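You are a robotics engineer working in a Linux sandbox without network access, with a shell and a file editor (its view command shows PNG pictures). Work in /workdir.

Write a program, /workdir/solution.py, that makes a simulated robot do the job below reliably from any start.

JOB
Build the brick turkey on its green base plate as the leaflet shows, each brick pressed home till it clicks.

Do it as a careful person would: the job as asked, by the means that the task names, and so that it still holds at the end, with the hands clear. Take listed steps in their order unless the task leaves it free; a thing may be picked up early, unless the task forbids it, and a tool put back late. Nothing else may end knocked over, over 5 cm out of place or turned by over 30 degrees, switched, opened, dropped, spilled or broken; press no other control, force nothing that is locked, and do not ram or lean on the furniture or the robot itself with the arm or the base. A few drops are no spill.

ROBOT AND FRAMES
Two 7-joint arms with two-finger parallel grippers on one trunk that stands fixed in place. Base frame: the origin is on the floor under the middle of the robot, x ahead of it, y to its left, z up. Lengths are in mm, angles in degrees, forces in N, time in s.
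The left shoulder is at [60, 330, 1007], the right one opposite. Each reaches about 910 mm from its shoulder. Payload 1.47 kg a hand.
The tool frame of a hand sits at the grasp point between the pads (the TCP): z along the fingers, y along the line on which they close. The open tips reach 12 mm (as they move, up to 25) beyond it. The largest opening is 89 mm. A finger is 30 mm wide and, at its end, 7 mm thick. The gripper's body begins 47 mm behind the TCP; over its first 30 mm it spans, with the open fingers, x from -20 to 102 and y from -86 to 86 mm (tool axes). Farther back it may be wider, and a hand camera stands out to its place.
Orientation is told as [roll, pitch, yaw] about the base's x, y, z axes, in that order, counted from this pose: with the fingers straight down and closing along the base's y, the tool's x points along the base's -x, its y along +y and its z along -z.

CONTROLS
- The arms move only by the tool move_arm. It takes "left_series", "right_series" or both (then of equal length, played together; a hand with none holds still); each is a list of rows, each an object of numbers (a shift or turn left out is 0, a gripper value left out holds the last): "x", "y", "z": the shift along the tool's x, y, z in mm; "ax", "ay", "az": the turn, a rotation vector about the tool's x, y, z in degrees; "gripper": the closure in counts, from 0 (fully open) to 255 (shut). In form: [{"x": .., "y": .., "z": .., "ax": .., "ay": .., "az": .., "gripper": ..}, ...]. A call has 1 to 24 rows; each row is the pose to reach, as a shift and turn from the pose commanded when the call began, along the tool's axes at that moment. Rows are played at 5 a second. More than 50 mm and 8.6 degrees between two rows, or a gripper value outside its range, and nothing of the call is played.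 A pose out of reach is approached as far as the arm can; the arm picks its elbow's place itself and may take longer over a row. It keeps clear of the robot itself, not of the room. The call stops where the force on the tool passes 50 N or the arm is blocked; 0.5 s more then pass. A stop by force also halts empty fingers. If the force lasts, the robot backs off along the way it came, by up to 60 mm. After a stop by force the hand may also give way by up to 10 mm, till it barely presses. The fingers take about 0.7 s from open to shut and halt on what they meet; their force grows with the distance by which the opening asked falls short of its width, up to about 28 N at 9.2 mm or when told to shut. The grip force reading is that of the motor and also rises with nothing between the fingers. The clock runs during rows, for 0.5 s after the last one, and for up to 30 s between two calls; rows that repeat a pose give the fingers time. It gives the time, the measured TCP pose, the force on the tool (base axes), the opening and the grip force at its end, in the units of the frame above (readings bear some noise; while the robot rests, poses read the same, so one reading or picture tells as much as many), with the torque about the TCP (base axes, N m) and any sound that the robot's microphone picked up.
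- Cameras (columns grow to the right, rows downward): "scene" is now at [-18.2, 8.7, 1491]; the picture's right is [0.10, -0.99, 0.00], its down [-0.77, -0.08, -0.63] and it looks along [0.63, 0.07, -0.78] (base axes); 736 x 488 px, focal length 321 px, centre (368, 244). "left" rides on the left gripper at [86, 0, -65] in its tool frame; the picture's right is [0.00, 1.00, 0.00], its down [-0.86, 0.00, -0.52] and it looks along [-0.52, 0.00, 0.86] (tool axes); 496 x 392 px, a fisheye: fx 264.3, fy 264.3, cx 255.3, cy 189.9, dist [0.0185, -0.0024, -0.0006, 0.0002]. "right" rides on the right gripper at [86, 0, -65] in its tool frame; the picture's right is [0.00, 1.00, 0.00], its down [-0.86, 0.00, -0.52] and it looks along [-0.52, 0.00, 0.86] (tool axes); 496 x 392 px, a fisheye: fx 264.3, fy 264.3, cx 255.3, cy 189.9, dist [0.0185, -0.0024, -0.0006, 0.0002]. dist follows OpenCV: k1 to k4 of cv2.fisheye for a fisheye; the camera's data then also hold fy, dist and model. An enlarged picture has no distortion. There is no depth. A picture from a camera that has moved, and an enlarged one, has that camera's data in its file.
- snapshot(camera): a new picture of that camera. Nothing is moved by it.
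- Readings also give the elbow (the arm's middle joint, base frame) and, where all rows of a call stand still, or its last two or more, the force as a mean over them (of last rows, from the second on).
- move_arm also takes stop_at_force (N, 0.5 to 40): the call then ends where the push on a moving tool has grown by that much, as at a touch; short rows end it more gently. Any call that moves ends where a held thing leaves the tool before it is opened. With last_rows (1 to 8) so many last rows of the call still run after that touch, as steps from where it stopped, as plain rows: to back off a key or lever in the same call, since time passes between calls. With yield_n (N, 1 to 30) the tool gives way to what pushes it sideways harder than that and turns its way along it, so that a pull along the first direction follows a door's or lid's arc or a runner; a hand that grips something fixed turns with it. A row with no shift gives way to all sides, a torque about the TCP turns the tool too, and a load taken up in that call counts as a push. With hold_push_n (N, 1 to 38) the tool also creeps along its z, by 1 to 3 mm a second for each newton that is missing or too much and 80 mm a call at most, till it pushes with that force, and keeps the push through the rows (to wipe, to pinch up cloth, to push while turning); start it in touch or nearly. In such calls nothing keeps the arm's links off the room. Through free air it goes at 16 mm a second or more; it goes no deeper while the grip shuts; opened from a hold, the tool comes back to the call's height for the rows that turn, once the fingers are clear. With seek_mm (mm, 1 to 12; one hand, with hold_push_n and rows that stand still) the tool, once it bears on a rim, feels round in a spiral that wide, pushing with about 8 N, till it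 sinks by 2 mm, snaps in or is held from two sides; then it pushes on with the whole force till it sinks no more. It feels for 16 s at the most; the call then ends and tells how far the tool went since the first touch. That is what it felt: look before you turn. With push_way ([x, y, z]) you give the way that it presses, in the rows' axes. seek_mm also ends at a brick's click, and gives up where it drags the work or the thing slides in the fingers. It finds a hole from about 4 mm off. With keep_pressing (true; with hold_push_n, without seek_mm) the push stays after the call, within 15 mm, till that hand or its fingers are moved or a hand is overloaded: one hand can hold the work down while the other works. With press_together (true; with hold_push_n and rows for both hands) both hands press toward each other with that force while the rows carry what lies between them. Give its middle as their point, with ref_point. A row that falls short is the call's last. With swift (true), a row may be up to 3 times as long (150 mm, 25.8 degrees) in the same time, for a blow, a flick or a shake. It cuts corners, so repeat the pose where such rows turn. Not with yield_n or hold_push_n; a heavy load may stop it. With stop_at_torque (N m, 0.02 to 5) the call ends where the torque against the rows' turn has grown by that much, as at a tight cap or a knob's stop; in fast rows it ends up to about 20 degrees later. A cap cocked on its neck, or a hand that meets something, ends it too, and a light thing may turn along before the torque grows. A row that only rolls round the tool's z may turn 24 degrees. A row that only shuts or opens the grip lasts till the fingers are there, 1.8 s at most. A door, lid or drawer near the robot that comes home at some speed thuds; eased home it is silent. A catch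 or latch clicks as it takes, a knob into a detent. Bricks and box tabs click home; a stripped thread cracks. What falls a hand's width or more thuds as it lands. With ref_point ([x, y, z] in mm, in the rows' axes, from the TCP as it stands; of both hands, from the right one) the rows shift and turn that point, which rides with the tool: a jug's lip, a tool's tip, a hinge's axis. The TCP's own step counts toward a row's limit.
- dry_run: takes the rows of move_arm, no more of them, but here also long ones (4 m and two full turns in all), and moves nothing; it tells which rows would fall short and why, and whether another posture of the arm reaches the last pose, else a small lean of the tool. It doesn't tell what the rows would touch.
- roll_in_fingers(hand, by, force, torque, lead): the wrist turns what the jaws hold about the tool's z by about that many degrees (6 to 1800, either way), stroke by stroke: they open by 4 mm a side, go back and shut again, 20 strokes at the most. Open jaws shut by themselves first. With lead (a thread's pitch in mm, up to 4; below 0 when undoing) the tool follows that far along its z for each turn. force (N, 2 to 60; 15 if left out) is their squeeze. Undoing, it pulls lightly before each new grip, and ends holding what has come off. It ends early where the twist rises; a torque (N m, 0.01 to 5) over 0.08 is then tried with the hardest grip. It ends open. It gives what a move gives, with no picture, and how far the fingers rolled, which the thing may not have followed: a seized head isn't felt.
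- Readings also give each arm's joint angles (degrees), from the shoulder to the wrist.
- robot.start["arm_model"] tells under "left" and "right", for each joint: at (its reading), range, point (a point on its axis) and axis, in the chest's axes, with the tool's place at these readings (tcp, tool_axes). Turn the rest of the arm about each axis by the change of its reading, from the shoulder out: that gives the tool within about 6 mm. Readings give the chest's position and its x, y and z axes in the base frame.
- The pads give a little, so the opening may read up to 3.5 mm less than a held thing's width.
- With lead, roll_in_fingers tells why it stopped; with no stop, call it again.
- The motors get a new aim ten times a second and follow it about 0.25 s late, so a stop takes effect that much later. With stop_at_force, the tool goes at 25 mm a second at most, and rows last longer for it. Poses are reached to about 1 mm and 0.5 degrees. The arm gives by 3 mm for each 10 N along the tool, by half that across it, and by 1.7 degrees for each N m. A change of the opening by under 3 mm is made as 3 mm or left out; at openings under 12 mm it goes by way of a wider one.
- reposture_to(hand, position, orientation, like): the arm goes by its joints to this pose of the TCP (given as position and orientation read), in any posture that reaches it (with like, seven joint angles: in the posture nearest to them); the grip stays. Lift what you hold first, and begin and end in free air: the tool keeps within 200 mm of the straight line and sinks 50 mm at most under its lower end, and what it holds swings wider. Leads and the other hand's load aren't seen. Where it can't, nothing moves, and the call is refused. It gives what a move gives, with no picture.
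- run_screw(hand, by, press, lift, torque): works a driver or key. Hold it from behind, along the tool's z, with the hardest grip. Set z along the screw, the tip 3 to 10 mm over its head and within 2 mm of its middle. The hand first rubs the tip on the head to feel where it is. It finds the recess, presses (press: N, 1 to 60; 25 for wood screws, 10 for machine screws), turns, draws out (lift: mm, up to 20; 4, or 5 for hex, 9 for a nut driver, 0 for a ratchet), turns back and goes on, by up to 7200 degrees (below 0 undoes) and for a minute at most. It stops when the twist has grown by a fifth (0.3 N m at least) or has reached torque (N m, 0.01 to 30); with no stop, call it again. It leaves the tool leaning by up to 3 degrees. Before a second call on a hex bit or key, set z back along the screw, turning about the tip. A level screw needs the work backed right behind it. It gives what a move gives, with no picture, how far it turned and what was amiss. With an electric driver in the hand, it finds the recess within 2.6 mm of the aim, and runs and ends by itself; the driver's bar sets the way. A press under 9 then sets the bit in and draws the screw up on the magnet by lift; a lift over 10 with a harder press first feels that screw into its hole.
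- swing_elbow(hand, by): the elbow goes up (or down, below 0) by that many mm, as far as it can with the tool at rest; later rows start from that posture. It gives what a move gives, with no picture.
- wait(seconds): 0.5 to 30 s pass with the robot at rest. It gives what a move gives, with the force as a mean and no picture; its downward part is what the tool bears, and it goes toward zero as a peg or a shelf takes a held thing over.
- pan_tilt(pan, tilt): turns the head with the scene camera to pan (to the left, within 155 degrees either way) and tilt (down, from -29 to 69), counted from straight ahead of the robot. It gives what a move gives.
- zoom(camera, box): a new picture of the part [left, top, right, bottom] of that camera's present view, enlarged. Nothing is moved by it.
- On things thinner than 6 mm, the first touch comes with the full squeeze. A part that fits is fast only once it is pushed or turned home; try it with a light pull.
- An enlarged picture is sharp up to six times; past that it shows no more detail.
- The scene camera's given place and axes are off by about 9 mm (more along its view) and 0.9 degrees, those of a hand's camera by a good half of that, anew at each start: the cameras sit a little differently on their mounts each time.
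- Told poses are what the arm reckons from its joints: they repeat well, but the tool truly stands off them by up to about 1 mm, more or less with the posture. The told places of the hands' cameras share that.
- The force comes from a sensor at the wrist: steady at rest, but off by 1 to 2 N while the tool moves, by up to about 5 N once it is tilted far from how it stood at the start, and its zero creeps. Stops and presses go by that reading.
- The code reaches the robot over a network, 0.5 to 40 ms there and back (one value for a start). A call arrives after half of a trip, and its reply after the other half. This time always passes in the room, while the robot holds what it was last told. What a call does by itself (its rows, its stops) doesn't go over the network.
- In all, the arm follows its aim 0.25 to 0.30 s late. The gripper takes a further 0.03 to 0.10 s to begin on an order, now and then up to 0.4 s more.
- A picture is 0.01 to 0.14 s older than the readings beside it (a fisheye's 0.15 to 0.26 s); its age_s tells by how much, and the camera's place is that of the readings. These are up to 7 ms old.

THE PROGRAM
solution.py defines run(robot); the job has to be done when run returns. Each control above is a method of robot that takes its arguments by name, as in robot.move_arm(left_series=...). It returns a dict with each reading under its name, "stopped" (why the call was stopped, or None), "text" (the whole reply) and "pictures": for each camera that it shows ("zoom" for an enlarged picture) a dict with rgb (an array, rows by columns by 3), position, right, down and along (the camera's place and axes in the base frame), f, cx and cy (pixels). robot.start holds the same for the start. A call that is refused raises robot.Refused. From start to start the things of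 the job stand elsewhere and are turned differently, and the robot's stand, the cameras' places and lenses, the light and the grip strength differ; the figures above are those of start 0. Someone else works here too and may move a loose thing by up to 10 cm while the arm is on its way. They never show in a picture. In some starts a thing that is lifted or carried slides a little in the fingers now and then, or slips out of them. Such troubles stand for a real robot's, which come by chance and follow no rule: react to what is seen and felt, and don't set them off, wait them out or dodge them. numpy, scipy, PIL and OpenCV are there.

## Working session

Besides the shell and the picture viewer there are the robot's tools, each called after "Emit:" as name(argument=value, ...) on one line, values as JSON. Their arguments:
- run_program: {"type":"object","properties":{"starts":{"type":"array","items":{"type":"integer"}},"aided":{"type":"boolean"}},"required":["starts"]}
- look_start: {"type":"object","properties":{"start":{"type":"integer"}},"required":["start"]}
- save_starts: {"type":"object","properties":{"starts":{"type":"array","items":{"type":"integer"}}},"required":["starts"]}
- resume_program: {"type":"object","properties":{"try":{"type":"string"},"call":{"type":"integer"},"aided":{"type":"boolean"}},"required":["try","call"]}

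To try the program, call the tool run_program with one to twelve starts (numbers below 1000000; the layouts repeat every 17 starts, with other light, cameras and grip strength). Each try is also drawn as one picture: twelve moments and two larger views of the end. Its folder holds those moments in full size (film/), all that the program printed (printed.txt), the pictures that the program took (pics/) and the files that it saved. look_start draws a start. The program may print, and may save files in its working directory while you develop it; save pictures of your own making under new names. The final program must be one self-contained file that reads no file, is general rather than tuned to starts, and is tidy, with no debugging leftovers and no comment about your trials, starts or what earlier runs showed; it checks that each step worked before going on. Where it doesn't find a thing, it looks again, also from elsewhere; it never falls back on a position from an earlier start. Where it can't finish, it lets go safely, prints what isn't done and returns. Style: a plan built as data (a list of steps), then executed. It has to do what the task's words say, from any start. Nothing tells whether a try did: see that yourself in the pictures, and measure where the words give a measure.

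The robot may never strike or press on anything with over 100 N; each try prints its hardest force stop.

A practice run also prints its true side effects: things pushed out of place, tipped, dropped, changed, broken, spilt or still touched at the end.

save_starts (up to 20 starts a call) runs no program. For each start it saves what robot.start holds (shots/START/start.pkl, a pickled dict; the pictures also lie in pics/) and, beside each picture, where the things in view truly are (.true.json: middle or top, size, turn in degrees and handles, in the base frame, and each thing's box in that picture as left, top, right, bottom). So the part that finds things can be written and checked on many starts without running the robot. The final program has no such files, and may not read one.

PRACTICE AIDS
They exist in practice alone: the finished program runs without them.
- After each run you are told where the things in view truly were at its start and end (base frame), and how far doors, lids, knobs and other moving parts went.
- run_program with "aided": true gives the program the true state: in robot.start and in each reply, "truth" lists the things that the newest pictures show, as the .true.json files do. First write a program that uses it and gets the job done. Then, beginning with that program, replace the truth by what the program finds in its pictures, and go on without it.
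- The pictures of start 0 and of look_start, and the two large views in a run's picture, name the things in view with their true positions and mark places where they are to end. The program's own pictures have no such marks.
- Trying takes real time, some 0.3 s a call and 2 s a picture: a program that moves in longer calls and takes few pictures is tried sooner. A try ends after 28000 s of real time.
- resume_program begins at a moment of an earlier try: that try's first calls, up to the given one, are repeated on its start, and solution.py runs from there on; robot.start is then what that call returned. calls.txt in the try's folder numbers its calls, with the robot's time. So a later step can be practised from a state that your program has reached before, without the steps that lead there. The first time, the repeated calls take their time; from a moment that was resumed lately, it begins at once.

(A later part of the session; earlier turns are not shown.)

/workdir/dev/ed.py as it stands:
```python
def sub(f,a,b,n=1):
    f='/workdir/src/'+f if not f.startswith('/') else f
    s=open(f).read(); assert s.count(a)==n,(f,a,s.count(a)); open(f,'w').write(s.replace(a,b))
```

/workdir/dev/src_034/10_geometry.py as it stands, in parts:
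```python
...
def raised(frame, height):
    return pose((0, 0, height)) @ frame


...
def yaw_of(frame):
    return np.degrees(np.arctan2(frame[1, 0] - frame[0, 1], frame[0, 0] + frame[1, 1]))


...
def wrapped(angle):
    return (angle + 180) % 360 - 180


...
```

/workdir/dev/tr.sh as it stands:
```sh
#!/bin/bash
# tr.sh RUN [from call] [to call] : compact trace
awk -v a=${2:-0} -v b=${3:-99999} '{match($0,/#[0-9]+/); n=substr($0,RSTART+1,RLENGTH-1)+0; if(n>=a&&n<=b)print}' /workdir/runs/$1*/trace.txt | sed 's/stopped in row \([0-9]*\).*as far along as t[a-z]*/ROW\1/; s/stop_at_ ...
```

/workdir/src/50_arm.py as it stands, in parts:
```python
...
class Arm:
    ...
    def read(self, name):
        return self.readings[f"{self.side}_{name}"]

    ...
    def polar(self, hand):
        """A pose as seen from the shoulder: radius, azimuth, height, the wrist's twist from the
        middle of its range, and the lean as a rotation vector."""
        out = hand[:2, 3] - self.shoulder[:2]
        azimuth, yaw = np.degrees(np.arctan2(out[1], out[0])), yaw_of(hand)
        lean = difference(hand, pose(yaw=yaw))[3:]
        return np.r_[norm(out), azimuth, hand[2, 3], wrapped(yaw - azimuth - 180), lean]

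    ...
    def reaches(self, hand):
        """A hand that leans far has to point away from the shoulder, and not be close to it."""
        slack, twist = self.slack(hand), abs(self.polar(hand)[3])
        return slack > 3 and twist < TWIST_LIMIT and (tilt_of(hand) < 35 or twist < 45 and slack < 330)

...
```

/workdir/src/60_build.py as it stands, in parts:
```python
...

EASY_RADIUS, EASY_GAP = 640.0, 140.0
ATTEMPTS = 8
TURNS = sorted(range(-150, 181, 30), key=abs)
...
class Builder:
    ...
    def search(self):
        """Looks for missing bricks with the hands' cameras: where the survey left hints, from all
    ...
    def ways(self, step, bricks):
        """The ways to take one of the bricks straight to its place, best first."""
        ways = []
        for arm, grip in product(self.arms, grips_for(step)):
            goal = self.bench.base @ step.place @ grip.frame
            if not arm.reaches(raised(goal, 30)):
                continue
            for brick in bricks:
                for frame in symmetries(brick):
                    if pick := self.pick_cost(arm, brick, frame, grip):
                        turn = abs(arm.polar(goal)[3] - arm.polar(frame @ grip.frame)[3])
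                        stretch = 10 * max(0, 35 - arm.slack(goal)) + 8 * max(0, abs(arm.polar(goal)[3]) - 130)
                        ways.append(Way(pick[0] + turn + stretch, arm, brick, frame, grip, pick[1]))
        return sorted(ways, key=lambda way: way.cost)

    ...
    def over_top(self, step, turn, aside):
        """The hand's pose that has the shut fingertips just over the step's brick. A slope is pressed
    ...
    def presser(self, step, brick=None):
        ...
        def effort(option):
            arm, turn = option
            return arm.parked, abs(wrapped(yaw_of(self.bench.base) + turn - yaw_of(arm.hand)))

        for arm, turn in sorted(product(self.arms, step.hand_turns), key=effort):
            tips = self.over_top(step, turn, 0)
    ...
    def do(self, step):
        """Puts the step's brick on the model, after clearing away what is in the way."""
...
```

```bash
cd /workdir && grep -n "#40\]" runs/036_start100/trace.txt | cut -c1-1500; grep -n "^ *40" runs/036_start100/calls.txt | cut -c1-800; ls runs/036_start100; grep -c DRAGGED runs/036_start100/trace.txt; W=170 dev/tr.sh 036_start100 0 20 | head -50
```

```text
41:[492 #40]    move l 6 {'stop_at_force': 5.0} [661.0, -45.6, 877.1] [1.2, -1.5, 163.3] F [-0.2, 0.3, -0.2] w 31.6 27.2  
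42:[492 #40]   SHORT [-2.12  1.46 26.49 -0.21 -0.18  0.03] clock: 491.8 left_position: [661.0, -45.6, 877.1] left_orientation: [1.2, -1.5, 163.3] left_ft_force: [-0.2, 0.3, -0.2] left_moment: [-0.05, -0.04, 0.02] left_width: 31.6 left_grasp_force: 27.2 left_joint angles: [31.3, 69.5, 0.6, 22.6, 1.0, 89.0, 14.8] left_elbow: [309.9, 176.9, 1059.9] left hand o
43:[492 #40] SETBACK in attach the yellow sloped brick met something on its way down
44:[492 #40] empty
40:40 50.7 s zoom
400:400 637.5 s wait
401:401 637.5 s zoom
402:402 638.5 s move_arm
403:403 641.5 s move_arm
404:404 642.4 s move_arm
405:405 643.6 s move_arm
406:406 647.3 s move_arm
407:407 648.3 s wait
408:408 648.3 s zoom
409:409 650.0 s move_arm
calls.txt
film
film.png
log.pkl
pics
printed.txt
solution.py
trace.txt
0
[440 #4] empty
[442 #5] move l 1 [612.1, -31.7, 884.8] [0.0, 0.1, 163.2] F [-0.1, 0.3, -0.2] w 39.7 0.1 
[442 #6] move r 1 [260.6, -499.5, 1000.4] [-0.2, 0.0, -120.0] F [-0.2, -0.3, -0.2] w 39.7 0.1 
[442 #6] survey
[443 #7] move r 1 [260.6, -499.5, 1000.4] [-0.2, -0.1, -120.0] F [-0.1, -0.3, -0.3] w 39.7 0.0 
[448 #8] move l 20 [309.9, 495.3, 991.0] [0.1, -0.1, 123.9] F [-0.2, 0.4, -0.1] w 39.7 0.1 
[450 #9] move l 2 [261.2, 499.4, 1001.3] [-0.1, 0.0, 119.8] F [-0.1, 0.4, -0.4] w 39.7 0.0 
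[451 #12] spot green base plate 10 ('0.80 0.83', [-10.3, -13.4, 9.7, -1.0, 0.4, 163.5], '[622.2 4.1 758.1] yaw 163.5 tilt [-0.4 -0.7]')
[451 #15] base [622.2 4.1 758.1] yaw 163.5 tilt [-0.4 -0.7] level 748.3445543253417 hints [array([690.31, 241.95]), array([691.31, 240.95])] doubt []
[459 #16] move l 19 [580.1, 29.5, 930.6] [-0.1, -0.1, 150.0] F [0.4, 0.3, -0.4] w 88.8 0.0 
[460 #18] spot green base plate 10 ('0.75 0.76', [-0.2, -4.8, -9.9, 0.5, 0.9, -0.6], '[622. -0.7 748.2] yaw 163.0 tilt [0.1 0.3]')
[460 #18] survey
[465 #19] move l 19 [260.1, 499.4, 1000.7] [-0.2, 0.4, 120.2] F [-0.4, 0.4, -0.2] w 88.8 0.1 
```

```bash
cd /workdir && sed -n 42p runs/036_start100/trace.txt | cut -c300-2500; sed -n 40,41p runs/036_start100/trace.txt; cat dev/x_log.py | head -120
```

```text
9.0, 14.8] left_elbow: [309.9, 176.9, 1059.9] left hand o
[491 #39]    move l 1  [661.0, -45.5, 876.9] [1.2, -1.6, 163.3] F [-0.3, 0.3, -0.4] w 31.6 27.3  
[492 #40]    move l 6 {'stop_at_force': 5.0} [661.0, -45.6, 877.1] [1.2, -1.5, 163.3] F [-0.2, 0.3, -0.2] w 31.6 27.2  


# ---- dev logging
import pickle, traceback, time
np.set_printoptions(suppress=True, linewidth=200, precision=2)
LOG=[]; OUT=open('trace.txt','w'); STATE=dict(clock=0,n=0,tag='')
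def T(*a): print(f"[{STATE['clock']:.0f} #{STATE['n']}]",*a,file=OUT,flush=True)
class Proxy:
    def __init__(s,r): s._r=r; s.start=r.start; s.Refused=r.Refused
    def __getattr__(s,k):
        f=getattr(s._r,k)
        def g(**kw):
            STATE['n']+=1
            r=f(**kw); STATE['clock']=r.get('clock',STATE['clock'])
            if r.get('truth'): STATE['truth']=r['truth']
            if k!='move_arm' and r.get('heard'): T('   HEARD in',k,r['heard'])
            if k=='move_arm':
                h='left' if 'left_series' in kw else 'right'
                ex={a:b for a,b in r.items() if not a.startswith(('left','right','chest','head','stopped')) and a not in('text','truth','pictures','clock','stops so far')}
                T('   move',h[0],len(kw[h+'_series']),{a:b for a,b in kw.items() if 'series' not in a} or '',r[h+'_position'],r[h+'_orientation'],'F',r[h+'_ft_force'],'w',r[h+'_width'],r[h+'_grasp_force'],(r['stopped'] or '')[:260 if STATE['n']<40 or 'as much as was asked' not in str(r['stopped']) else 18],ex or '')
            return r
        return g
def wrap(cls,name,after=None,before=None):
    f=getattr(cls,name)
    def g(self,*a,**k):
        if before: before(self,*a,**k)
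        try: r=f(self,*a,**k)
        except Setback as e:
            if not hasattr(e,'told'): e.told=1; T('SETBACK in',name,e); print(f"[{STATE['clock']:.0f} #{STATE['n']}]",end=' ')
            raise
        if after: after(self,r,*a,**k)
        return r
    setattr(cls,name,g)
def ps(f): return f"{f[:3,3].round(1)} yaw {yaw_of(f):.1f} tilt {difference(f,pose(yaw=yaw_of(f)))[3:5].round(1)}"
def look_after(arm,view,points):
    b=arm.bench
    LOG.append(dict(n=STATE['n'],side=arm.side,rgb=view.rgb.astype(np.uint8),told=view.told,f=view.focal,c=view.centre,corr=arm.correction,hand=arm.hand,width=arm.read('width'),
        base=b.base.copy(),nbuilt=len(b.built),held=None if arm.held is None else (arm.held.kind.name,arm.held.frame.copy()),tag=STATE['tag'],truth=STATE.get('truth')))
wrap(Arm,'look',look_after)
_spot=spot
def spot(view,parts,guesses,*a,**k):
    s=_spot(view,parts,guesses,*a,**k); guess=guesses[0]
    if s is not None and LOG and LOG[-1]['n']==STATE['n']: LOG[-1].setdefault('spots',[]).append((parts[0][0].name,len(parts),s.frame,s.support,s.body_support))
    T('  spot',parts[0][0].name,len(parts),None if s is None else (f'{s.support:.2f} {s.body_support:.2f}',difference(s.frame,guess).round(1).tolist(),ps(s.frame)))
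    return s
def tag(t):
    def f(self,*a,**k): STATE['tag']=t; T(t,*[x for x in a if isinstance(x,Step)])
    return f
wrap(Builder,'survey',lambda s,r,*a:[T('  base',ps(s.bench.base),'level',s.bench.level,'hints',s.bench.hints,'doubt',[(b.kind.name,ps(b.frame)) for b in s.bench.doubtful])]+[T('  loose',b.kind.name,ps(b.frame)) for b in s.bench.loose],tag('survey'))
wrap(Builder,'calibrate_hand',lambda s,r,arm:T('  calibrated',arm.side,difference(arm.correction,np.eye(4)),ps(s.bench.base)),tag('calib'))
wrap(Builder,'pick',lambda s,r,w:T('  held',ps(w.arm.held.frame),w.arm.read('joint angles')) if r else T('  REPLAN'),lambda s,w:(tag('pick')(s),T('  way',w.arm.side,w.brick.kind.name,ps(w.frame),'cost',round(w.cost),'opening',w.opening)))
wrap(Builder,'attach',None,tag('attach')); wrap(Builder,'bring_near',lambda s,r,*a:r and T('  DRAGGED',[x.side for x in a[0]],ps(s.bench.base)))
wrap(Builder,'relocate',None,tag('relocate')); wrap(Builder,'set_down',None,tag('set_down')); wrap(Builder,'touch_model',None,tag('touch')); wrap(Builder,'do',None,tag('do'))
def rel(s,arm,step): return difference(inv(s.bench.base)@arm.hand@arm.held.frame,step.place)
wrap(Builder,'measure',lambda s,r,arm,step,*a:T('  measured',difference(inv(s.bench.base)@r.frame,step.place)) if arm.held is None and r else None)
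wrap(Builder,'drive_home',lambda s,r,*a:T('  home',r,s.bench.home,len(s.done)+1),lambda s,st,b:(STATE.update(step=st,b=s),tag('drive_home')(s))); wrap(Builder,'firm_up',None,lambda s:s.bench.home<len(s.done) and tag('FIRM_UP')(s)); wrap(Bench,'find_stray',lambda b,r,v,p,k,*a:T('  STRAY',p,[x.name for x in k],'last',b.loose and (b.loose[-1].kind.name,ps(b.loose[-1].frame)))); wrap(Builder,'empty_hands',None,tag('empty')); wrap(Builder,'find_level',None,tag('level'))
wrap(Builder,'measure_held',lambda s,r,arm,step,*a:(STATE.update(step=step,b=s),T('  in hand',ps(arm.held.frame),'rel',rel(s,arm,step))))
wrap(Arm,'press',lambda arm,r,f:T('  PRESSED',STATE['step'],'grip' if arm.held else 'tips','click','click' in str(arm.readings.get('heard')),rel(STATE['b'],arm,STATE['step']) if arm.held else ''))
wrap(Arm,'feel',lambda arm,r,*a,**k:T('  TOUCH',rel(STATE['b'],arm,STATE['step'])) if arm.held and k.get('force')==2.5 else None)
wrap(Arm,'settle',lambda arm,r,*a,**k:T('  settled',rel(STATE['b'],arm,STATE['step'])) if arm.held else None)
_run=run
def run(robot):
    try: _run(Proxy(robot))
    except Exception: traceback.print_exc(file=OUT); print(traceback.format_exc()[-150:])
    pickle.dump(LOG,open('log.pkl','wb')); OUT.close()
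wrap(Bench,'reconsider',lambda b,r,*a:T('  RECONSIDER',r,r and ps(b.loose[-1].frame)))

_note=Arm.note
def note(arm,readings,aim):
    _note(arm,readings,aim); d=difference(arm.aim,aim)
    if not readings.get('stopped') and (norm(d[:3])>4 or norm(d[3:])>3): T('  SHORT',d,readings['text'][:300].replace('\n',' '))
Arm.note=note
```

```bash
cd /workdir && cat > /tmp/sl.py <<'EOF'
import re,glob,numpy as np
rows=[]
for d in sorted(glob.glob('runs/029_*')+glob.glob('runs/030_*')+glob.glob('runs/033_*')+glob.glob('runs/035_*')+glob.glob('runs/028_*')):
    try: L=open(d+'/trace.txt').read().split('\n')
    except: continue
    last=None
    for l in L:
        m=re.search(r'move (l|r) \d+ .*?\[([-\d.]+), ([-\d.]+), ([-\d.]+)\] \[([-\d.]+), ([-\d.]+), ([-\d.]+)\]',l)
        if m: last=m
        if 'PRESSED' in l and ' grip ' in l and last:
            s=1 if last[1]=='l' else -1
            x,y,z=map(float,last.groups()[1:4])
            r=np.hypot(x-60,y-330*s)
            sl=648-np.hypot(z+30+247-1007,r-76)
            rows.append((sl,r,d[5:],re.search(r'step \d+ \((.*?)\)',l)[1],'click True' in l))
rows.sort()
print(len(rows))
for r in rows[:40]: print('%.1f %.0f'%r[:2],*r[2:])
import collections
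for lo,hi in ((0,15),(15,25),(25,40),(40,80),(80,500)):
    q=[r for r in rows if lo<=r[0]<hi and 'orange' not in r[3]]
    print(lo,hi,len(q),sum(not r[4] for r in q))
EOF
python3 /tmp/sl.py; cat src/25_plan.py; sed -n 280,305p src/60_build.py
```

```text
705
7.1 706 030_start83 yellow sloped brick True
27.1 686 035_start100 yellow sloped brick True
27.5 686 029_start66 yellow sloped brick True
28.7 685 028_start60 yellow sloped brick True
30.3 683 033_start87 yellow sloped brick True
30.6 689 029_start66 red 2x3 brick True
32.7 687 035_start100 red 2x3 brick True
32.9 680 033_start89 yellow sloped brick False
35.2 678 029_start70 yellow sloped brick True
41.5 680 033_start88 orange 2x4 plate False
41.9 677 030_start83 red 2x3 brick True
42.5 679 029_start71 orange 2x4 plate False
43.4 670 035_start100 yellow 2x4 brick True
43.9 669 029_start66 yellow 2x4 brick True
45.4 676 030_start81 orange 2x4 plate False
49.9 672 029_start66 brown 2x4 brick True
50.6 666 029_start66 orange 2x4 brick True
52.4 669 035_start98 orange 2x4 plate False
52.6 669 029_start64 orange 2x4 plate False
53.4 669 035_start100 brown 2x4 brick True
54.9 658 030_start83 yellow 2x4 brick True
55.4 661 035_start100 orange 2x4 brick True
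56.3 663 029_start66 brown 2x4 brick False
56.9 665 028_start60 orange 2x4 plate False
57.1 651 029_start66 black round brick True
58.0 658 033_start87 orange 2x4 brick True
58.7 663 033_start94 orange 2x4 plate False
58.8 661 035_start100 brown 2x4 brick True
58.8 663 030_start77 orange 2x4 plate False
59.0 663 029_start70 orange 2x4 plate False
59.1 648 035_start100 black round brick True
59.6 652 033_start88 brown 2x2 brick True
59.8 648 030_start83 black round brick True
60.8 651 029_start66 brown 2x2 brick True
61.0 656 029_start70 orange 2x4 brick True
62.2 652 029_start66 yellow 2x3 plate True
62.5 650 033_start88 yellow 2x3 plate False
62.7 654 033_start88 red 2x2 brick True
63.0 659 030_start83 brown 2x4 brick True
63.6 648 030_start83 brown 2x2 brick True
0 15 1 0
15 25 0 0
25 40 8 1
40 80 87 10
80 500 467 24


# ---------------------------------------------------------------- the plan

@dataclass(frozen=True)
class Step:
    """One brick of the leaflet. The base plate's x runs along its length and its y toward the tail."""
    number: int                     # the leaflet's step
    kind: Kind
    centre: tuple                   # in studs from the middle of the plate
    level: float                    # of its underside, above the plate
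    turn: float = 0
    hand_turns: tuple = (0, 180)    # the ways that the hand may stand over the plate
    hand_shift: tuple = (0, 0)      # off the brick's middle: over its support, and clear of its neighbours
    away: tuple = (0, 0)            # the side on which it comes down clear of its neighbours
    force: float = 28.0             # less where it would lever the tail off, or a thin plate would slide

    @property
    def place(self):
        return pose((*(PITCH * np.array(self.centre)), BASE.height + self.level), self.turn)

    def __str__(self):
        return f"step {self.number} ({self.kind.name})"


FRONT = (90,)
PLAN = [
    Step(2, ORANGE_PLATE, (0, -2), 0),
    Step(3, BROWN_4, (0, 0), 0, hand_turns=FRONT, away=(0, 1)),
    Step(3, BROWN_4, (0, 2), 0, hand_turns=(90, 270), away=(0, 1)),
    Step(4, RED_3, (-1.5, 2), BRICK_H, hand_shift=(5, 0)),
    Step(4, RED_3, (1.5, 2), BRICK_H, hand_shift=(-5, 0), away=(1, 0)),
    Step(5, BROWN_4, (0, 0), BRICK_H, hand_turns=FRONT, hand_shift=(0, -3), away=(0, -1)),
    Step(6, ORANGE_4, (-2, 2), 2 * BRICK_H, hand_shift=(6, 0)),
    Step(6, ORANGE_4, (2, 2), 2 * BRICK_H, hand_shift=(-6, 0), away=(1, 0)),
    Step(7, YELLOW_4, (0, 2), 3 * BRICK_H),
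    Step(7, YELLOW_SLOPE, (-3, 2), 3 * BRICK_H, turn=180, hand_shift=(-2, 0), away=(-1, 0), force=19),
    Step(7, YELLOW_SLOPE, (3, 2), 3 * BRICK_H, hand_shift=(2, 0), away=(1, 0), force=19),
    Step(8, RED_2, (0, 0), 2 * BRICK_H, hand_turns=FRONT, hand_shift=(0, -5), away=(0, -1)),
    Step(9, YELLOW_PLATE, (0, -0.5), 3 * BRICK_H, turn=90, hand_turns=FRONT, hand_shift=(0, 6), away=(0, -1),
         force=17),
    Step(10, BROWN_2, (0, 0), 3 * BRICK_H + PLATE_H, hand_turns=FRONT, hand_shift=(0, -3), away=(0, -1)),
    Step(11, BLACK_ROUND, (0, 0), 4 * BRICK_H + PLATE_H, hand_turns=FRONT),
]
        self.bench.loose.remove(brick)
        arm.held = Brick(brick.kind, inv(arm.hand) @ frame)
        return True

    def free_places(self, arm, brick, keep_clear=()):
        """Places on the mat where the brick has room all round, the best first."""
        bench = self.bench
        places = bench.places(45, 24)
        gaps = cdist(places, [bench.base[:2, 3], *keep_clear]).min(axis=1) - BASE.radius - 10
        for other in set(bench.loose) - {brick}:
            gaps = np.minimum(gaps, norm(places - other.centre[:2], axis=1) - other.kind.radius)
        gaps -= brick.kind.radius
        cost = norm(places - brick.centre[:2], axis=1) + 8 * (40 - gaps).clip(0)
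        cost += 3 * (arm.radius(places) - 620).clip(0)
        return [places[i] for i in np.argsort(cost) if gaps[i] > min(5, gaps.max() - 1)]

    def relocate(self, brick, step=None, keep_clear=()):
        """Carries a brick to a free place; given a step, to one from which that step can be done.
        One that lies on its side or its top is set down on an edge, so that it tips over.
        Returns False if there is no way to."""
        bench = self.bench
        for way in self.ways_to_move(brick):
            arm, tipping = way.arm, norm(way.grip.tilt) > 5
            yaw = yaw_of(brick.frame @ way.grip.frame) - yaw_of(pose(tilt=way.grip.tilt) @ way.grip.frame)
            turns = TURNS[::-1] if falls_back(brick.kind, way.grip.tilt) else TURNS
            for place, turn in product(self.free_places(arm, brick, keep_clear), turns):
```

```bash
cd /workdir && cat dev/mkresume2.py; cat dev/x_resume.py; cat dev/build.sh; cat dev/ed.py; grep -n "reaches(" src/*.py
```

```text
# mkresume2.py LOGRUN NDONE 'code' -> dev/x_resume.py : resume any run of the same start with NDONE bricks built, then build the rest
from lib import *
L=logs(sys.argv[1]); n=int(sys.argv[2]); corr={l['side']:l['corr'].tolist() for l in L}
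open('/workdir/dev/x_resume.py','w').write(f'''

def _run(robot):
    robot.start.update(robot.wait(seconds=0.5))
    robot.start['pictures']={{c: robot.snapshot(camera=c)['pictures'][c] for c in ('scene','left','right')}}
    b=Builder(robot); bench=b.bench; corr={corr}
    for a in b.arms:
        if a.side in corr: a.correction,a.calibrated=np.array(corr[a.side]),True
    bench.level={L[-1]['base'][2,3]}; bench.built+=[(s.kind,s.place) for s in PLAN[:{n}]]; b.todo=PLAN[{n}:]; b.done=PLAN[:{n}]; bench.home={n}; b.scene_correction=np.eye(4)
    STATE.update(step=b.todo[0],b=b); b.empty_hands(); b.survey([]); arm=b.arms[0]
    arm.travel(arm.from_polar((*(arm.polar(bench.base)[:2]-(50,0)),bench.top+95,0,0,0,0)),MAX_OPENING); b.locate_model(arm,30); known=bench.base
    b.scene_correction=calibrate([b.survey([])],known,[0.1]*6,SCENE_CAMERA_SPREAD)[0]; b.get_bearings()
    {sys.argv[3] if len(sys.argv)>3 else ''}
    b.build(b.todo[:{os.environ.get('STEPS',99)}]) if False else b.build(list(b.todo))
''')


def _run(robot):
    robot.start.update(robot.wait(seconds=0.5))
    robot.start['pictures']={c: robot.snapshot(camera=c)['pictures'][c] for c in ('scene','left','right')}
    b=Builder(robot); bench=b.bench; corr={'left': [[0.9999919619165303, -0.003914525113928325, 0.0008675225997001225, -6.717476563728194], [0.0039085793320871, 0.9999695621100284, 0.006752618831440769, 4.259938315082151], [-0.0008939294901431453, -0.006749173772423657, 0.9999768245031763, 7.859480732327977], [0.0, 0.0, 0.0, 1.0]], 'right': [[0.999967004510608, -0.0008455142149144407, -0.008079294263361339, 2.663444286517973], [0.0008090728389155734, 0.9999894905517455, -0.004512669631379703, -3.205101020219332], [0.008083024880756887, 0.00450598399609066, 0.9999571794917042, -6.083998194235376], [0.0,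 0.0, 0.0, 1.0]]}
    for a in b.arms:
        if a.side in corr: a.correction,a.calibrated=np.array(corr[a.side]),True
    bench.level=748.3445543253417; bench.built+=[(s.kind,s.place) for s in PLAN[:9]]; b.todo=PLAN[9:]; b.done=PLAN[:9]; bench.home=9; b.scene_correction=np.eye(4)
    STATE.update(step=b.todo[0],b=b); b.empty_hands(); b.survey([]); arm=b.arms[0]
    arm.travel(arm.from_polar((*(arm.polar(bench.base)[:2]-(50,0)),bench.top+95,0,0,0,0)),MAX_OPENING); b.locate_model(arm,30); known=bench.base
    b.scene_correction=calibrate([b.survey([])],known,[0.1]*6,SCENE_CAMERA_SPREAD)[0]; b.get_bearings()
    
    b.build(b.todo[:99]) if False else b.build(list(b.todo))
#!/bin/bash
# usage: build.sh [extra dev files appended]
cd /workdir; cat src/*.py "$@" > solution.py; python3 -m py_compile solution.py && wc -l solution.py
def sub(f,a,b,n=1):
    f='/workdir/src/'+f if not f.startswith('/') else f
    s=open(f).read(); assert s.count(a)==n,(f,a,s.count(a)); open(f,'w').write(s.replace(a,b))
src/50_arm.py:103:    def reaches(self, hand):
src/60_build.py:72:                if arm.reaches(hand) and bench.room_to_clutter(hand) > 20:
src/60_build.py:184:        if tilt_of(hand) > 35 or not (arm.reaches(hand) and arm.reaches(raised(hand, LOOK_HEIGHT))):
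src/60_build.py:202:            if not arm.reaches(raised(goal, 30)):
src/60_build.py:308:                if (arm.reaches(raised(hand, LOOK_HEIGHT)) and bench.room(hand, way.opening, brick) > 6
src/60_build.py:483:            if arm.reaches(tips) and self.bench.room(raised(tips, -5), 0, brick) > 0:
```

```bash
cd /workdir && cat src/45_bench.py
```

```text
# ---------------------------------------------------------------- what lies where

LEAFLET_LEAN = 0.45
TOUCH_DEPTH = 3.0


@dataclass(eq=False)
class Brick:
    kind: Kind
    frame: np.ndarray

    @property
    def centre(self):
        return apply(self.frame, (0, 0, self.kind.height / 2))

    @property
    def corners(self):
        return apply(self.frame, self.kind.hull)

    @property
    def bottom(self):
        return self.corners[:, 2].min()


class Bench:
    """What is known of the table: the mat, the model on it, the loose bricks and other things.
    home counts the bricks that were heard to click, less those that were heard to pop loose."""

    def __init__(self):
        self.level = TABLE_GUESS
        self.mat = None
        self.base = None
        self.built = [(BASE, np.eye(4))]
        self.home = 0
        self.loose = []
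        self.mirages = []
        self.doubtful = []
        self.hints = []
        self.clutter = np.zeros((0, 3))

    @property
    def top(self):
        return self.level + corners_of(self.built, np.eye(4))[:, 2].max()

    def model_blinds(self):
        return [(kind, self.base @ place) for kind, place in self.built]

    def on_model(self, brick):
        """Whether the brick lies on the model or right beside it."""
        points = apply(inv(self.base) @ brick.frame, brick.kind.surface)
        return (abs(points[:, :2]) < BASE.half + 8).all(axis=1).any()

    def collides(self, brick):
        """Whether a brick in this pose would be inside the model or another brick."""
        core = brick.centre + 0.5 * (brick.corners - brick.centre)
        parts = self.model_blinds() + [(other.kind, other.frame) for other in self.loose]
        return any(kind.body.distance(apply(inv(frame), core)).min() < 0 for kind, frame in parts)

    def inside_mat(self, place):
        """How far the place lies inside the mat's edge."""
        return cv2.pointPolygonTest(self.mat, tuple(map(float, place[:2])), True)

    def places(self, margin, spacing):
        """A grid of places on the mat, this far inside its edge."""
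        grid = self.mat.mean(axis=0) + spacing * np.mgrid[-50:51, -50:51].reshape(2, -1).T
        return grid[[self.inside_mat(place) > margin for place in grid]]

    def room(self, hand, opening, ignore=None, floor=0.0):
        """The least gap between the gripper in this pose and the things round it. What lies below
        the floor's height may be touched."""
        parts = [(b.kind, b.frame) for b in self.loose if b is not ignore] + self.model_blinds()
        points = [apply(frame, kind.surface) for kind, frame in parts if norm(frame[:2, 3] - hand[:2, 3]) < 220]
        if not points:
            return np.inf
        points = np.concatenate(points)
        local = apply(inv(hand), points - np.outer(points[:, 2] < floor, TOUCH_DEPTH * UP))
        return min(solid.distance(local).min() for solid in hand_solids(round(opening)))

    def room_to_clutter(self, hand, opening=50):
        """The same for the things behind the mat."""
        local = apply(inv(hand), self.clutter[norm(self.clutter[:, :2] - hand[:2, 3], axis=1) < 200])
        return min(solid.distance(local).min(initial=np.inf) for solid in hand_solids(round(opening)))

    def room_below(self, hand, opening):
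        """The same for the mat and the table."""
        corners = apply(hand, np.concatenate([solid.corners for solid in hand_solids(round(opening))]))
        low = corners[corners[:, 2] < self.level + 10]
        return min((c[2] - self.level + MAT_THICKNESS * (self.inside_mat(c) < -3) for c in low), default=np.inf)

    def leeway(self, hand, opening, brick):
        """The least of these gaps for a gripper that takes the brick, and may touch what that lies on."""
        return min(self.room(hand, opening, brick, brick.bottom + 1), self.room_to_clutter(hand, opening) - 1,
                   self.room_below(hand, opening) + TOUCH_DEPTH)

    def cruise(self, place):
        """A height that is well above everything at this place."""
        nearness = 1 if self.base is None else np.clip((230 - norm(place - self.base[:2, 3])) / 80, 0, 1)
        return self.level + 48 + nearness * max(0, self.top - self.level - 34)

    def find_mat(self, view):
        """Takes the mat's outline from a wide view, and gives the place where most green is."""
        chart = Chart(view, np.array([600.0, 0.0, self.level]), (400, 800))
        mat = chart.places[largest_patch(chart.coloured("white"))].astype(np.float32)
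        if len(mat) < 20000:
            raise Setback("the mat isn't in view")
        self.mat = cv2.boxPoints(cv2.minAreaRect(mat))
        near = chart.covered(np.insert(self.mat, 2, self.level, axis=1), 20)
        green = chart.coloured("green") & near
        peak = chart.places.reshape(-1, 2)[share(green, 151).argmax()]
        green &= norm(chart.places - peak, axis=2) < 130
        if green.sum() < 200:
            raise Setback("the base plate isn't in view")
        return np.r_[(chart.places[green].min(axis=0) + chart.places[green].max(axis=0)) / 2, self.level]

    def find_model(self, view, near):
        guesses = turned(pose(near), range(0, 180 if len(self.built) == 1 else 360, 6))
        if self.base is not None and norm(self.base[:3, 3] - near) < 60:
            guesses.insert(0, self.base)
        sighting = spot(view, self.built, guesses, 50, (10, 10, 15, 1, 1, 10))
        if sighting is None:
            raise Setback("the base plate isn't in view")
        self.place_model(sighting.frame)
        return sighting

    def place_model(self, frame):
        """While the plate is bare, its front is chosen as the long side away from the robot."""
        self.base = frame @ pose(yaw=180) if len(self.built) == 1 and frame[0, 1] > 0 else frame

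    def find_clutter(self, chart):
        """The cells beside and behind the mat that show big things: white ones, or finely patterned."""
        pattern = np.minimum(*(share(chart.edges[i] > 0.3, 25) for i in (0, 4))) > 0.08
        things = pattern | (share(chart.coloured("white"), 9) > 0.8)
        things &= chart.places[..., 0] > self.mat[:, 0].mean()
        things &= ~chart.covered(np.insert(self.mat, 2, self.level, axis=1), 12)
        _, labels, stats, _ = cv2.connectedComponentsWithStats(things.astype(np.uint8))
        return things & (stats[labels, cv2.CC_STAT_AREA] > 5000)

    def walls(self, chart, things):
        """Points on the outside of those things: the white leaflet leans back, the rest stands upright."""
        rim = things & (share(things, 3) < 1) & (chart.places.sum(axis=2).round() % 4 == 0)
        leaning = share(chart.coloured("white") & things, 61)[rim] > 0.05
        feet = np.insert(chart.places[rim], 2, self.level, axis=1)
        return np.concatenate([feet + height * (UP + np.outer(leaning, (LEAFLET_LEAN, 0, 0)))
                               for height in range(0, 200, 25)])

    def hidden(self, brick, eye):
        """Whether the brick lies on the model, or partly behind it as seen from this eye."""
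        return self.on_model(brick) or hidden_by(self.model_blinds()[1:], brick.corners, eye).any()

    def find_loose(self, charts, wanted):
        """Finds the wanted bricks (a list of kinds): the upright ones first, then those that aren't.
        Bricks that the model hides are taken to lie where they were. A new one that seems to lie
        beside or behind it may as well lie on top of it, and is doubtful, like one that is poorly seen.
        Glare can take a brick's colour, so studded patches that are left over are kept as hints."""
        clutter = [self.find_clutter(chart) for chart in charts]
        self.clutter = np.concatenate([self.walls(chart, things) for chart, things in zip(charts, clutter)])
        kept = [brick for brick in self.loose if self.hidden(brick, charts[0].view.eye)]
        wanted = Counter(wanted) - Counter(brick.kind for brick in kept)
        found, sure = [], []
        for tilts in (UPRIGHT, LEANING, TUMBLED):
            missing = wanted - Counter(sighting.parts[0][0] for sighting in sure)
            for chart, things in zip(charts, clutter):
                free = self.free_cells(chart, things, sure + kept, 200)
                found += find_bricks(chart, missing, tilts, self.level - 3, free, self.model_blinds())
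            chosen = self.choose([sighting for sighting in found if not self.is_mirage(sighting)], wanted)
            sure = [sighting for sighting in chosen if sighting.support > CLEARLY_SEEN
                    and not self.hidden(self.rested(sighting), sighting.view.eye)]
        self.loose = kept + [self.rested(sighting) for sighting in sure]
        self.doubtful = [self.rested(sighting) for sighting in chosen if sighting not in sure]
        self.hints = []
        for chart, things in zip(charts, clutter):
            free = self.free_cells(chart, things, sure + kept + [Brick(BASE, self.base)], 30)
            studded = np.min([share(free & (edges > 0.3), 23) for edges in chart.edges[::2]], axis=0)
            if studded.max() > 0.1:
                self.hints.append(chart.places.reshape(-1, 2)[studded.argmax()])

    def free_cells(self, chart, things, bricks, margin):
        """The cells within margin of the mat that show none of the big things, those bricks or the built ones."""
        free = chart.covered(np.insert(self.mat, 2, self.level, axis=1), margin) & (share(things, 15) < 0.1)
        free &= chart.seen & (chart.places[..., 0] > self.mat[:, 0].min() - 45)
        for brick in bricks + [Brick(*part) for part in self.model_blinds()[1:]]:
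            free &= ~chart.covered(brick.corners, 3)
        return free

    def is_mirage(self, sighting):
        """Whether the sighting is too weak to be believed at a place where such a brick wasn't found."""
        seen = Brick(sighting.parts[0][0], sighting.frame)
        return sighting.support < SURELY_SEEN and any(
            brick.kind is seen.kind and norm(brick.centre - seen.centre) < 20 for brick in self.mirages)

    @staticmethod
    def choose(sightings, wanted):
        """The best sightings: one for a place, and no more of a kind than are wanted."""
        chosen, missing = [], Counter(wanted)
        for sighting in sorted(sightings, key=lambda sighting: -sighting.evidence):
            kind, middle = sighting.parts[0][0], sighting.corners.mean(axis=0)
            if missing[kind] > 0 and all(norm((middle - s.corners.mean(axis=0))[:2]) > 24 for s in chosen):
                missing[kind] -= 1
                chosen.append(sighting)
        return chosen

    def rested(self, sighting):
        """The brick of a sighting from afar, slid along the line of sight until it rests on something."""
        brick = Brick(sighting.parts[0][0], sighting.frame)
        on_mat = self.inside_mat(brick.centre) > (0 if tilt_of(brick.frame) < 6 else brick.kind.radius)
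        gap = brick.bottom - (self.level if on_mat else self.level - MAT_THICKNESS + 1)
        if abs(gap) < 20:
            sight = brick.centre - sighting.view.eye
            brick.frame = pose(-gap * sight / sight[2]) @ brick.frame
        return brick

    def find_stray(self, view, place, kinds, blinds):
        """Looks round the place for one more brick of these kinds, on the mat or on top of the model."""
        rests = {(frame[2, 3] + kind.height + STUD_H).round() for kind, frame in self.model_blinds()}
        found = []
        for tilts in (UPRIGHT, LEANING, TUMBLED):
            for level in [self.level - 3, *rests]:
                chart = Chart(view, np.r_[place, level + 11], (170, 170))
                free = chart.seen.copy()
                if level > self.level:
                    free &= (abs(apply(inv(self.base), np.insert(chart.places, 2, level, axis=2))[..., :2])
                             < BASE.half + 20).all(axis=2)
                for brick in self.loose:
                    free &= ~chart.covered(brick.corners, 3)
                found += [s for s in find_bricks(chart, kinds, tilts, level, free, blinds + self.model_blinds())
                          if not (self.is_mirage(s) or self.collides(Brick(s.parts[0][0], s.frame)))]
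            best = max(found, key=lambda sighting: sighting.evidence, default=None)
            if best and best.support > CLEARLY_SEEN:
                self.loose.append(Brick(best.parts[0][0], best.frame))
                return

    def reconsider(self, view, brick, blinds):
        """Tries all ways in which the brick could lie at its place. Returns whether one is clearly seen."""
        chart = Chart(view, brick.centre, (100, 100))
        place = np.r_[brick.centre[:2], max(self.level - 3, brick.bottom)]
        found = [sighting for tilts in (UPRIGHT, LEANING, TUMBLED)
                 for sighting in identify(chart, [brick.kind], tilts, place, disc(24), blinds)]
        best = max(found, key=lambda sighting: sighting.support, default=None)
        if seen := best is not None and best.support > CLEARLY_SEEN:
            self.dismiss(brick)
            self.loose.append(Brick(brick.kind, best.frame))
        return seen

    def dismiss(self, brick):
        """Takes the brick for a mirage."""
        self.loose.remove(brick)
        self.mirages.append(brick)
```

```bash
cd /workdir/dev && PYTHONPATH=. python3 - <<'EOF'
from ed import sub
sub('50_arm.py','''    def reaches(self, hand):
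        """A hand that leans far has to point away from the shoulder, and not be close to it."""
        slack, twist = self.slack(hand), abs(self.polar(hand)[3])
        return slack > 3 and twist''','''    def reaches(self, hand, spare=3):
        """A hand that leans far has to point away from the shoulder, and not be close to it."""
        slack, twist = self.slack(hand), abs(self.polar(hand)[3])
        return slack > spare and twist''')
sub('60_build.py','''EASY_RADIUS, EASY_GAP = 640.0, 140.0
''','''EASY_RADIUS, EASY_GAP, SPARE_REACH = 640.0, 140.0, 18.0
''')
sub('60_build.py','''        """The ways to take one of the bricks straight to its place, best first."""
        ways = []
''','''        """The ways to take one of the bricks straight to its place, best first. The arm has to get there
        with reach to spare, since it may have to lean; after several setbacks, less will do."""
        ways, spare = [], SPARE_REACH if self.setbacks < 4 else SPARE_REACH / 4
''')
sub('60_build.py','''            if not arm.reaches(raised(goal, 30)):
''','''            if not arm.reaches(raised(goal, 30), spare):
''')
sub('60_build.py','''            arm, turn = option
            return arm.parked, abs(wrapped(yaw_of(self.bench.base) + turn - yaw_of(arm.hand)))
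''','''            arm, turn = option
            tips = self.over_top(step, turn, 0)
            return arm.slack(tips) < SPARE_REACH, arm.parked, abs(wrapped(yaw_of(tips) - yaw_of(arm.hand)))
''')
EOF
python3 mkresume2.py 035_start100 9 'b.bring_near([b.arms[0]], PLAN[10].place, 10); T("after drag", ps(bench.base))' && cd .. && dev/build.sh dev/x_log.py dev/x_resume.py
```

```text
1834 solution.py
```

```bash
cd /workdir/dev && python3 mkresume2.py 035_start100 9 'b.bring_near([b.arms[0]], PLAN[9].place, 10); T("after drag", ps(bench.base))' && cd .. && dev/build.sh dev/x_log.py dev/x_resume.py
```

```text
1834 solution.py
```

Emit:
resume_program(try="034_start100", call=272)

```text
start 100: the program ran to its end; ended at 732 s after 192 calls; force stops 0; side effects: none; picture: runs/037_start100/film.png
truly, at the start (base frame, mm): green base plate middle [729.0, 89.0, 753.0], turned -20.0 degrees; orange two-by-four building plate middle [607.0, 299.0, 753.0], turned -15.0 degrees; brown two-by-four brick middle [589.0, 8.0, 760.0], turned 151.0 degrees; brown two-by-four brick middle [660.0, -266.0, 760.0], turned -175.0 degrees; red two-by-three brick middle [665.0, -198.0, 760.0], turned 89.0 degrees; red two-by-three brick middle [688.0, 298.0, 760.0], turned 77.0 degrees; brown two-by-four brick middle [701.0, -45.0, 760.0], turned -106.0 degrees; orange two-by-four brick middle [579.0, -180.0, 760.0], turned -84.0 degrees; orange two-by-four brick middle [809.0, 336.0, 760.0], turned 41.0 degrees; yellow two-by-four brick middle [644.0, 411.0, 760.0], turned 159.0 degrees; yellow two-by-two sloped brick middle [562.0, 73.0, 760.0], turned -158.0 degrees; yellow two-by-two sloped brick middle [568.0, 468.0, 760.0], turned -109.0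 degrees; red two-by-two brick middle [765.0, 490.0, 756.0], turned -174.0 degrees; yellow two-by-three building plate middle [795.0, 430.0, 753.0], turned 146.0 degrees; brown two-by-two brick middle [741.0, 206.0, 760.0], turned 90.0 degrees; black round brick middle [673.0, 226.0, 760.0], turned -92.0 degrees
truly, at the end (base frame, mm): green base plate middle [627.0, 161.0, 753.0], turned -15.0 degrees; orange two-by-four building plate middle [635.0, 192.0, 760.0], turned -15.0 degrees; brown two-by-four brick middle [627.0, 161.0, 766.0], turned 165.0 degrees; brown two-by-four brick middle [627.0, 161.0, 785.0], turned 165.0 degrees; red two-by-three brick middle [595.0, 136.0, 785.0], turned 165.0 degrees; red two-by-three brick middle [642.0, 123.0, 785.0], turned -15.0 degrees; brown two-by-four brick middle [618.0, 130.0, 766.0], turned 165.0 degrees; orange two-by-four brick middle [649.0, 121.0, 804.0], turned -15.0 degrees; orange two-by-four brick middle [588.0, 138.0, 805.0], turned -15.0 degrees; yellow two-by-four brick middle [618.0, 130.0, 824.0], turned 165.0 degrees; yellow two-by-two sloped brick middle [572.0, 142.0, 824.0], turned 165.0 degrees; yellow two-by-two sloped brick middle [665.0, 117.0, 824.0], turned -15.0 degrees; red two-by-two brick middle [627.0, 161.0, 805.0], turned 165.0 degrees; yellow two-by-three building plate middle [629.0, 168.0, 817.0], turned 75.0 degrees; brown two-by-two brick middle [627.0, 161.0, 830.0], turned 74.0 degrees; black round brick middle [627.0, 161.0, 849.0], turned -106.0 degrees
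The turkey is built.
```

```bash
cd /workdir && W=170 dev/tr.sh 037_start100 29 70 | grep -v "loose\|spot" | head -70
```

```text
[466 #29] base [622.2 -1. 748.3] yaw 163.0 tilt [-0. 0.] level 748.3445543253417 hints [] doubt []
[466 #29] relocate
[466 #29] pick
[466 #29] way left black round brick [673.4 226. 748.6] yaw 88.3 tilt [ 0.1 -0.8] cost 218 opening 43.4
[482 #30] move l 18 [673.3, 225.4, 826.0] [-0.9, 0.0, 88.4] F [0.0, 0.3, 0.2] w 43.2 0.1 
[484 #33] move l 1 [673.6, 225.6, 805.7] [0.1, 0.2, 88.0] F [-0.4, 0.1, -0.4] w 43.2 0.0 
[485 #34] move l 6 {'stop': 5} [674.2, 226.4, 779.5] [0.1, 0.2, 88.0] F [0.2, 0.4, -0.5] w 43.2 0.1 
[486 #35] move l 1 [674.2, 226.3, 779.3] [0.1, 0.2, 88.0] F [-0.3, 0.2, -0.1] w 31.6 27.4 
[486 #35] held [ 0.1 0.5 -31. ] yaw 0.2 tilt [-0.1 -0.2] [-4.5, 43.8, 18.0, 87.6, -15.7, 51.2, -73.3]
[486 #35] set_down
[488 #36] move l 8 [668.1, 315.2, 799.0] [0.2, 0.1, 88.0] F [-0.1, 0.3, -0.8] w 31.6 27.1 
[491 #37] move l 9 {'stop': 3} [668.3, 315.4, 779.6] [0.2, 0.2, 88.0] F [-0.4, 0.5, 0.1] w 31.6 26.6 ROW9 tool got 
[492 #38] move l 1 [668.3, 315.4, 779.6] [0.2, 0.2, 88.0] F [-0.3, 0.5, -0.3] w 41.3 0.1 
[493 #39] move l 2 [667.5, 315.0, 823.6] [0.2, 0.2, 88.0] F [-0.3, 0.4, -0.6] w 41.3 0.0 
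[493 #39] touch
[498 #40] move l 20 [640.8, 49.8, 883.7] [0.1, -0.1, -130.3] F [-0.2, 0.4, -0.3] w 0.0 14.8 
[499 #41] move l 5 [624.3, 6.7, 851.6] [-0.1, 0.0, -106.9] F [-0.4, 0.5, -0.7] w 0.0 14.3 
[502 #42] move l 19 {'stop': 3} [625.1, 6.4, 821.2] [-0.1, 0.0, -106.9] F [-0.1, 0.2, 0.4] w 0.0 14.4 stopped in row 13 
[507 #43] move l 20 {'push': 8} [632.2, 98.5, 821.3] [0.4, -0.4, -107.0] F [-1.7, -2.2, 8.5] w 0.0 20.9 
[510 #44] move l 11 {'push': 8} [636.2, 163.6, 821.3] [0.4, -0.3, -107.1] F [-0.3, -2.3, 7.5] w 0.0 20.9 
[511 #45] move l 2 [636.4, 163.6, 874.5] [0.3, -0.6, -107.1] F [-0.3, 0.3, -0.3] w 88.8 0.1 
[511 #45] SHORT [ 0.2 0. -6.8 -0.26 0.18 -0. ] clock: 511.2 left_position: [636.4, 163.6, 874.5] left_orientation: [0.3, -0.6, -107.1] left_ft_force: [-0.3, 0.3, -0.3] le
[512 #47] DRAGGED ['left'] [630.1 158.9 748. ] yaw 165.7 tilt [0. 0.1]
[512 #47] after drag [630.1 158.9 748. ] yaw 165.7 tilt [0. 0.1]
[512 #47] do step 7 (yellow sloped brick)
[512 #47] pick
[512 #47] way left yellow sloped brick [568.5 467.8 748.8] yaw -109.2 tilt [-0.8 -0.8] cost 343 opening 43.4
[518 #48] move l 20 [596.6, 407.9, 837.8] [-0.7, 0.8, 110.0] F [-0.4, 0.0, -0.2] w 43.2 0.0 
[520 #49] move l 7 [568.1, 466.7, 826.7] [-1.3, 0.4, 70.8] F [-0.4, 0.4, -0.1] w 43.2 0.0 
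[521 #52] move l 1 [567.7, 466.8, 806.4] [0.1, 0.0, 71.3] F [-0.4, 0.4, -0.3] w 43.2 0.0 
[523 #53] move l 6 {'stop': 5} [568.0, 467.0, 780.5] [0.1, 0.0, 71.3] F [-0.3, 0.5, -0.3] w 43.2 0.0 
[524 #54] move l 1 [567.9, 467.0, 780.7] [0.1, 0.0, 71.3] F [-0.4, 0.5, -0.3] w 31.6 27.3 
[524 #54] held [ 1.3 0.1 -32.4] yaw 180.0 tilt [-0.1 0. ] [-24.8, 26.5, 10.1, 115.3, -7.3, 38.9, -118.7]
[524 #54] attach step 7 (yellow sloped brick)
[528 #55] move l 17 [672.9, 115.1, 881.2] [0.1, 0.0, 165.8] F [-0.3, 0.0, -0.9] w 31.6 27.2 
[529 #57] in hand [ 0.7 -0.9 -32.9] yaw -179.4 tilt [-0.1 0. ] rel [-2.96 -0.98 36.28 -0. 0.16 0.62]
[531 #58] move l 1 [671.9, 114.0, 879.3] [0.1, 0.0, 165.2] F [-0.2, 0.2, -0.1] w 31.6 26.7 
[533 #59] move l 6 {'stop': 5.0} [672.1, 114.6, 851.0] [0.1, 0.0, 165.3] F [-0.4, 0.4, -0.2] w 31.6 27.1 
[534 #60] move l 2 [669.6, 114.9, 851.0] [0.1, 0.0, 165.2] F [-0.3, 0.3, -0.3] w 31.6 26.3 
[534 #60] settled [-0.23 0.14 5.97 -0. 0.16 0.12]
[535 #61] move l 7 {'stop': 2.5} [669.7, 115.1, 848.5] [0.1, 0.0, 165.3] F [0.0, 0.1, 0.2] w 31.6 26.5 stopped in row 5 ( 
[535 #61] TOUCH [-0.29 -0.08 3.47 -0. 0.16 0.22]
[539 #62] move l 20 {'stop': 19} [668.7, 115.4, 845.1] [0.2, 0.3, 165.2] F [-0.2, 0.4, 0.2] w 31.6 27.1 stopped in row 19 
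[539 #62] PRESSED step 7 (yellow sloped brick) grip click False [ 0.58 -0.07 0.06 0.1 0.46 0.12]
[540 #63] move l 1 [667.9, 115.5, 845.2] [0.0, 0.2, 165.2] F [-0.3, 0.2, -0.4] w 39.7 0.0 
[542 #64] move l 1 [667.8, 116.3, 886.1] [-0.2, 0.1, 165.1] F [-0.4, 0.7, -0.2] w 39.7 0.0 
[542 #64] drive_home
[543 #65] move l 1 [681.4, 112.4, 887.1] [-0.2, 0.1, 165.6] F [-0.4, 0.5, -0.1] w 44.3 0.1 
[544 #67] measured [-0.63 -0.24 0.72 -1.28 1.49 -0.3 ]
[545 #68] move l 1 [681.5, 113.9, 888.8] [0.0, -0.4, 165.1] F [-0.4, 0.2, -0.5] w 44.3 0.0 
[546 #69] move l 1 [681.5, 113.7, 889.2] [0.0, -0.4, 165.1] F [-0.4, 0.1, -0.5] w 0.0 21.5 
[547 #70] move l 1 [681.3, 113.7, 867.2] [0.0, -0.3, 165.1] F [-0.4, 0.3, -0.7] w 0.0 21.6 
```

```bash
cd /workdir && cp -r src dev/src_037 && dev/build.sh dev/x_log.py
```

```text
1820 solution.py
```

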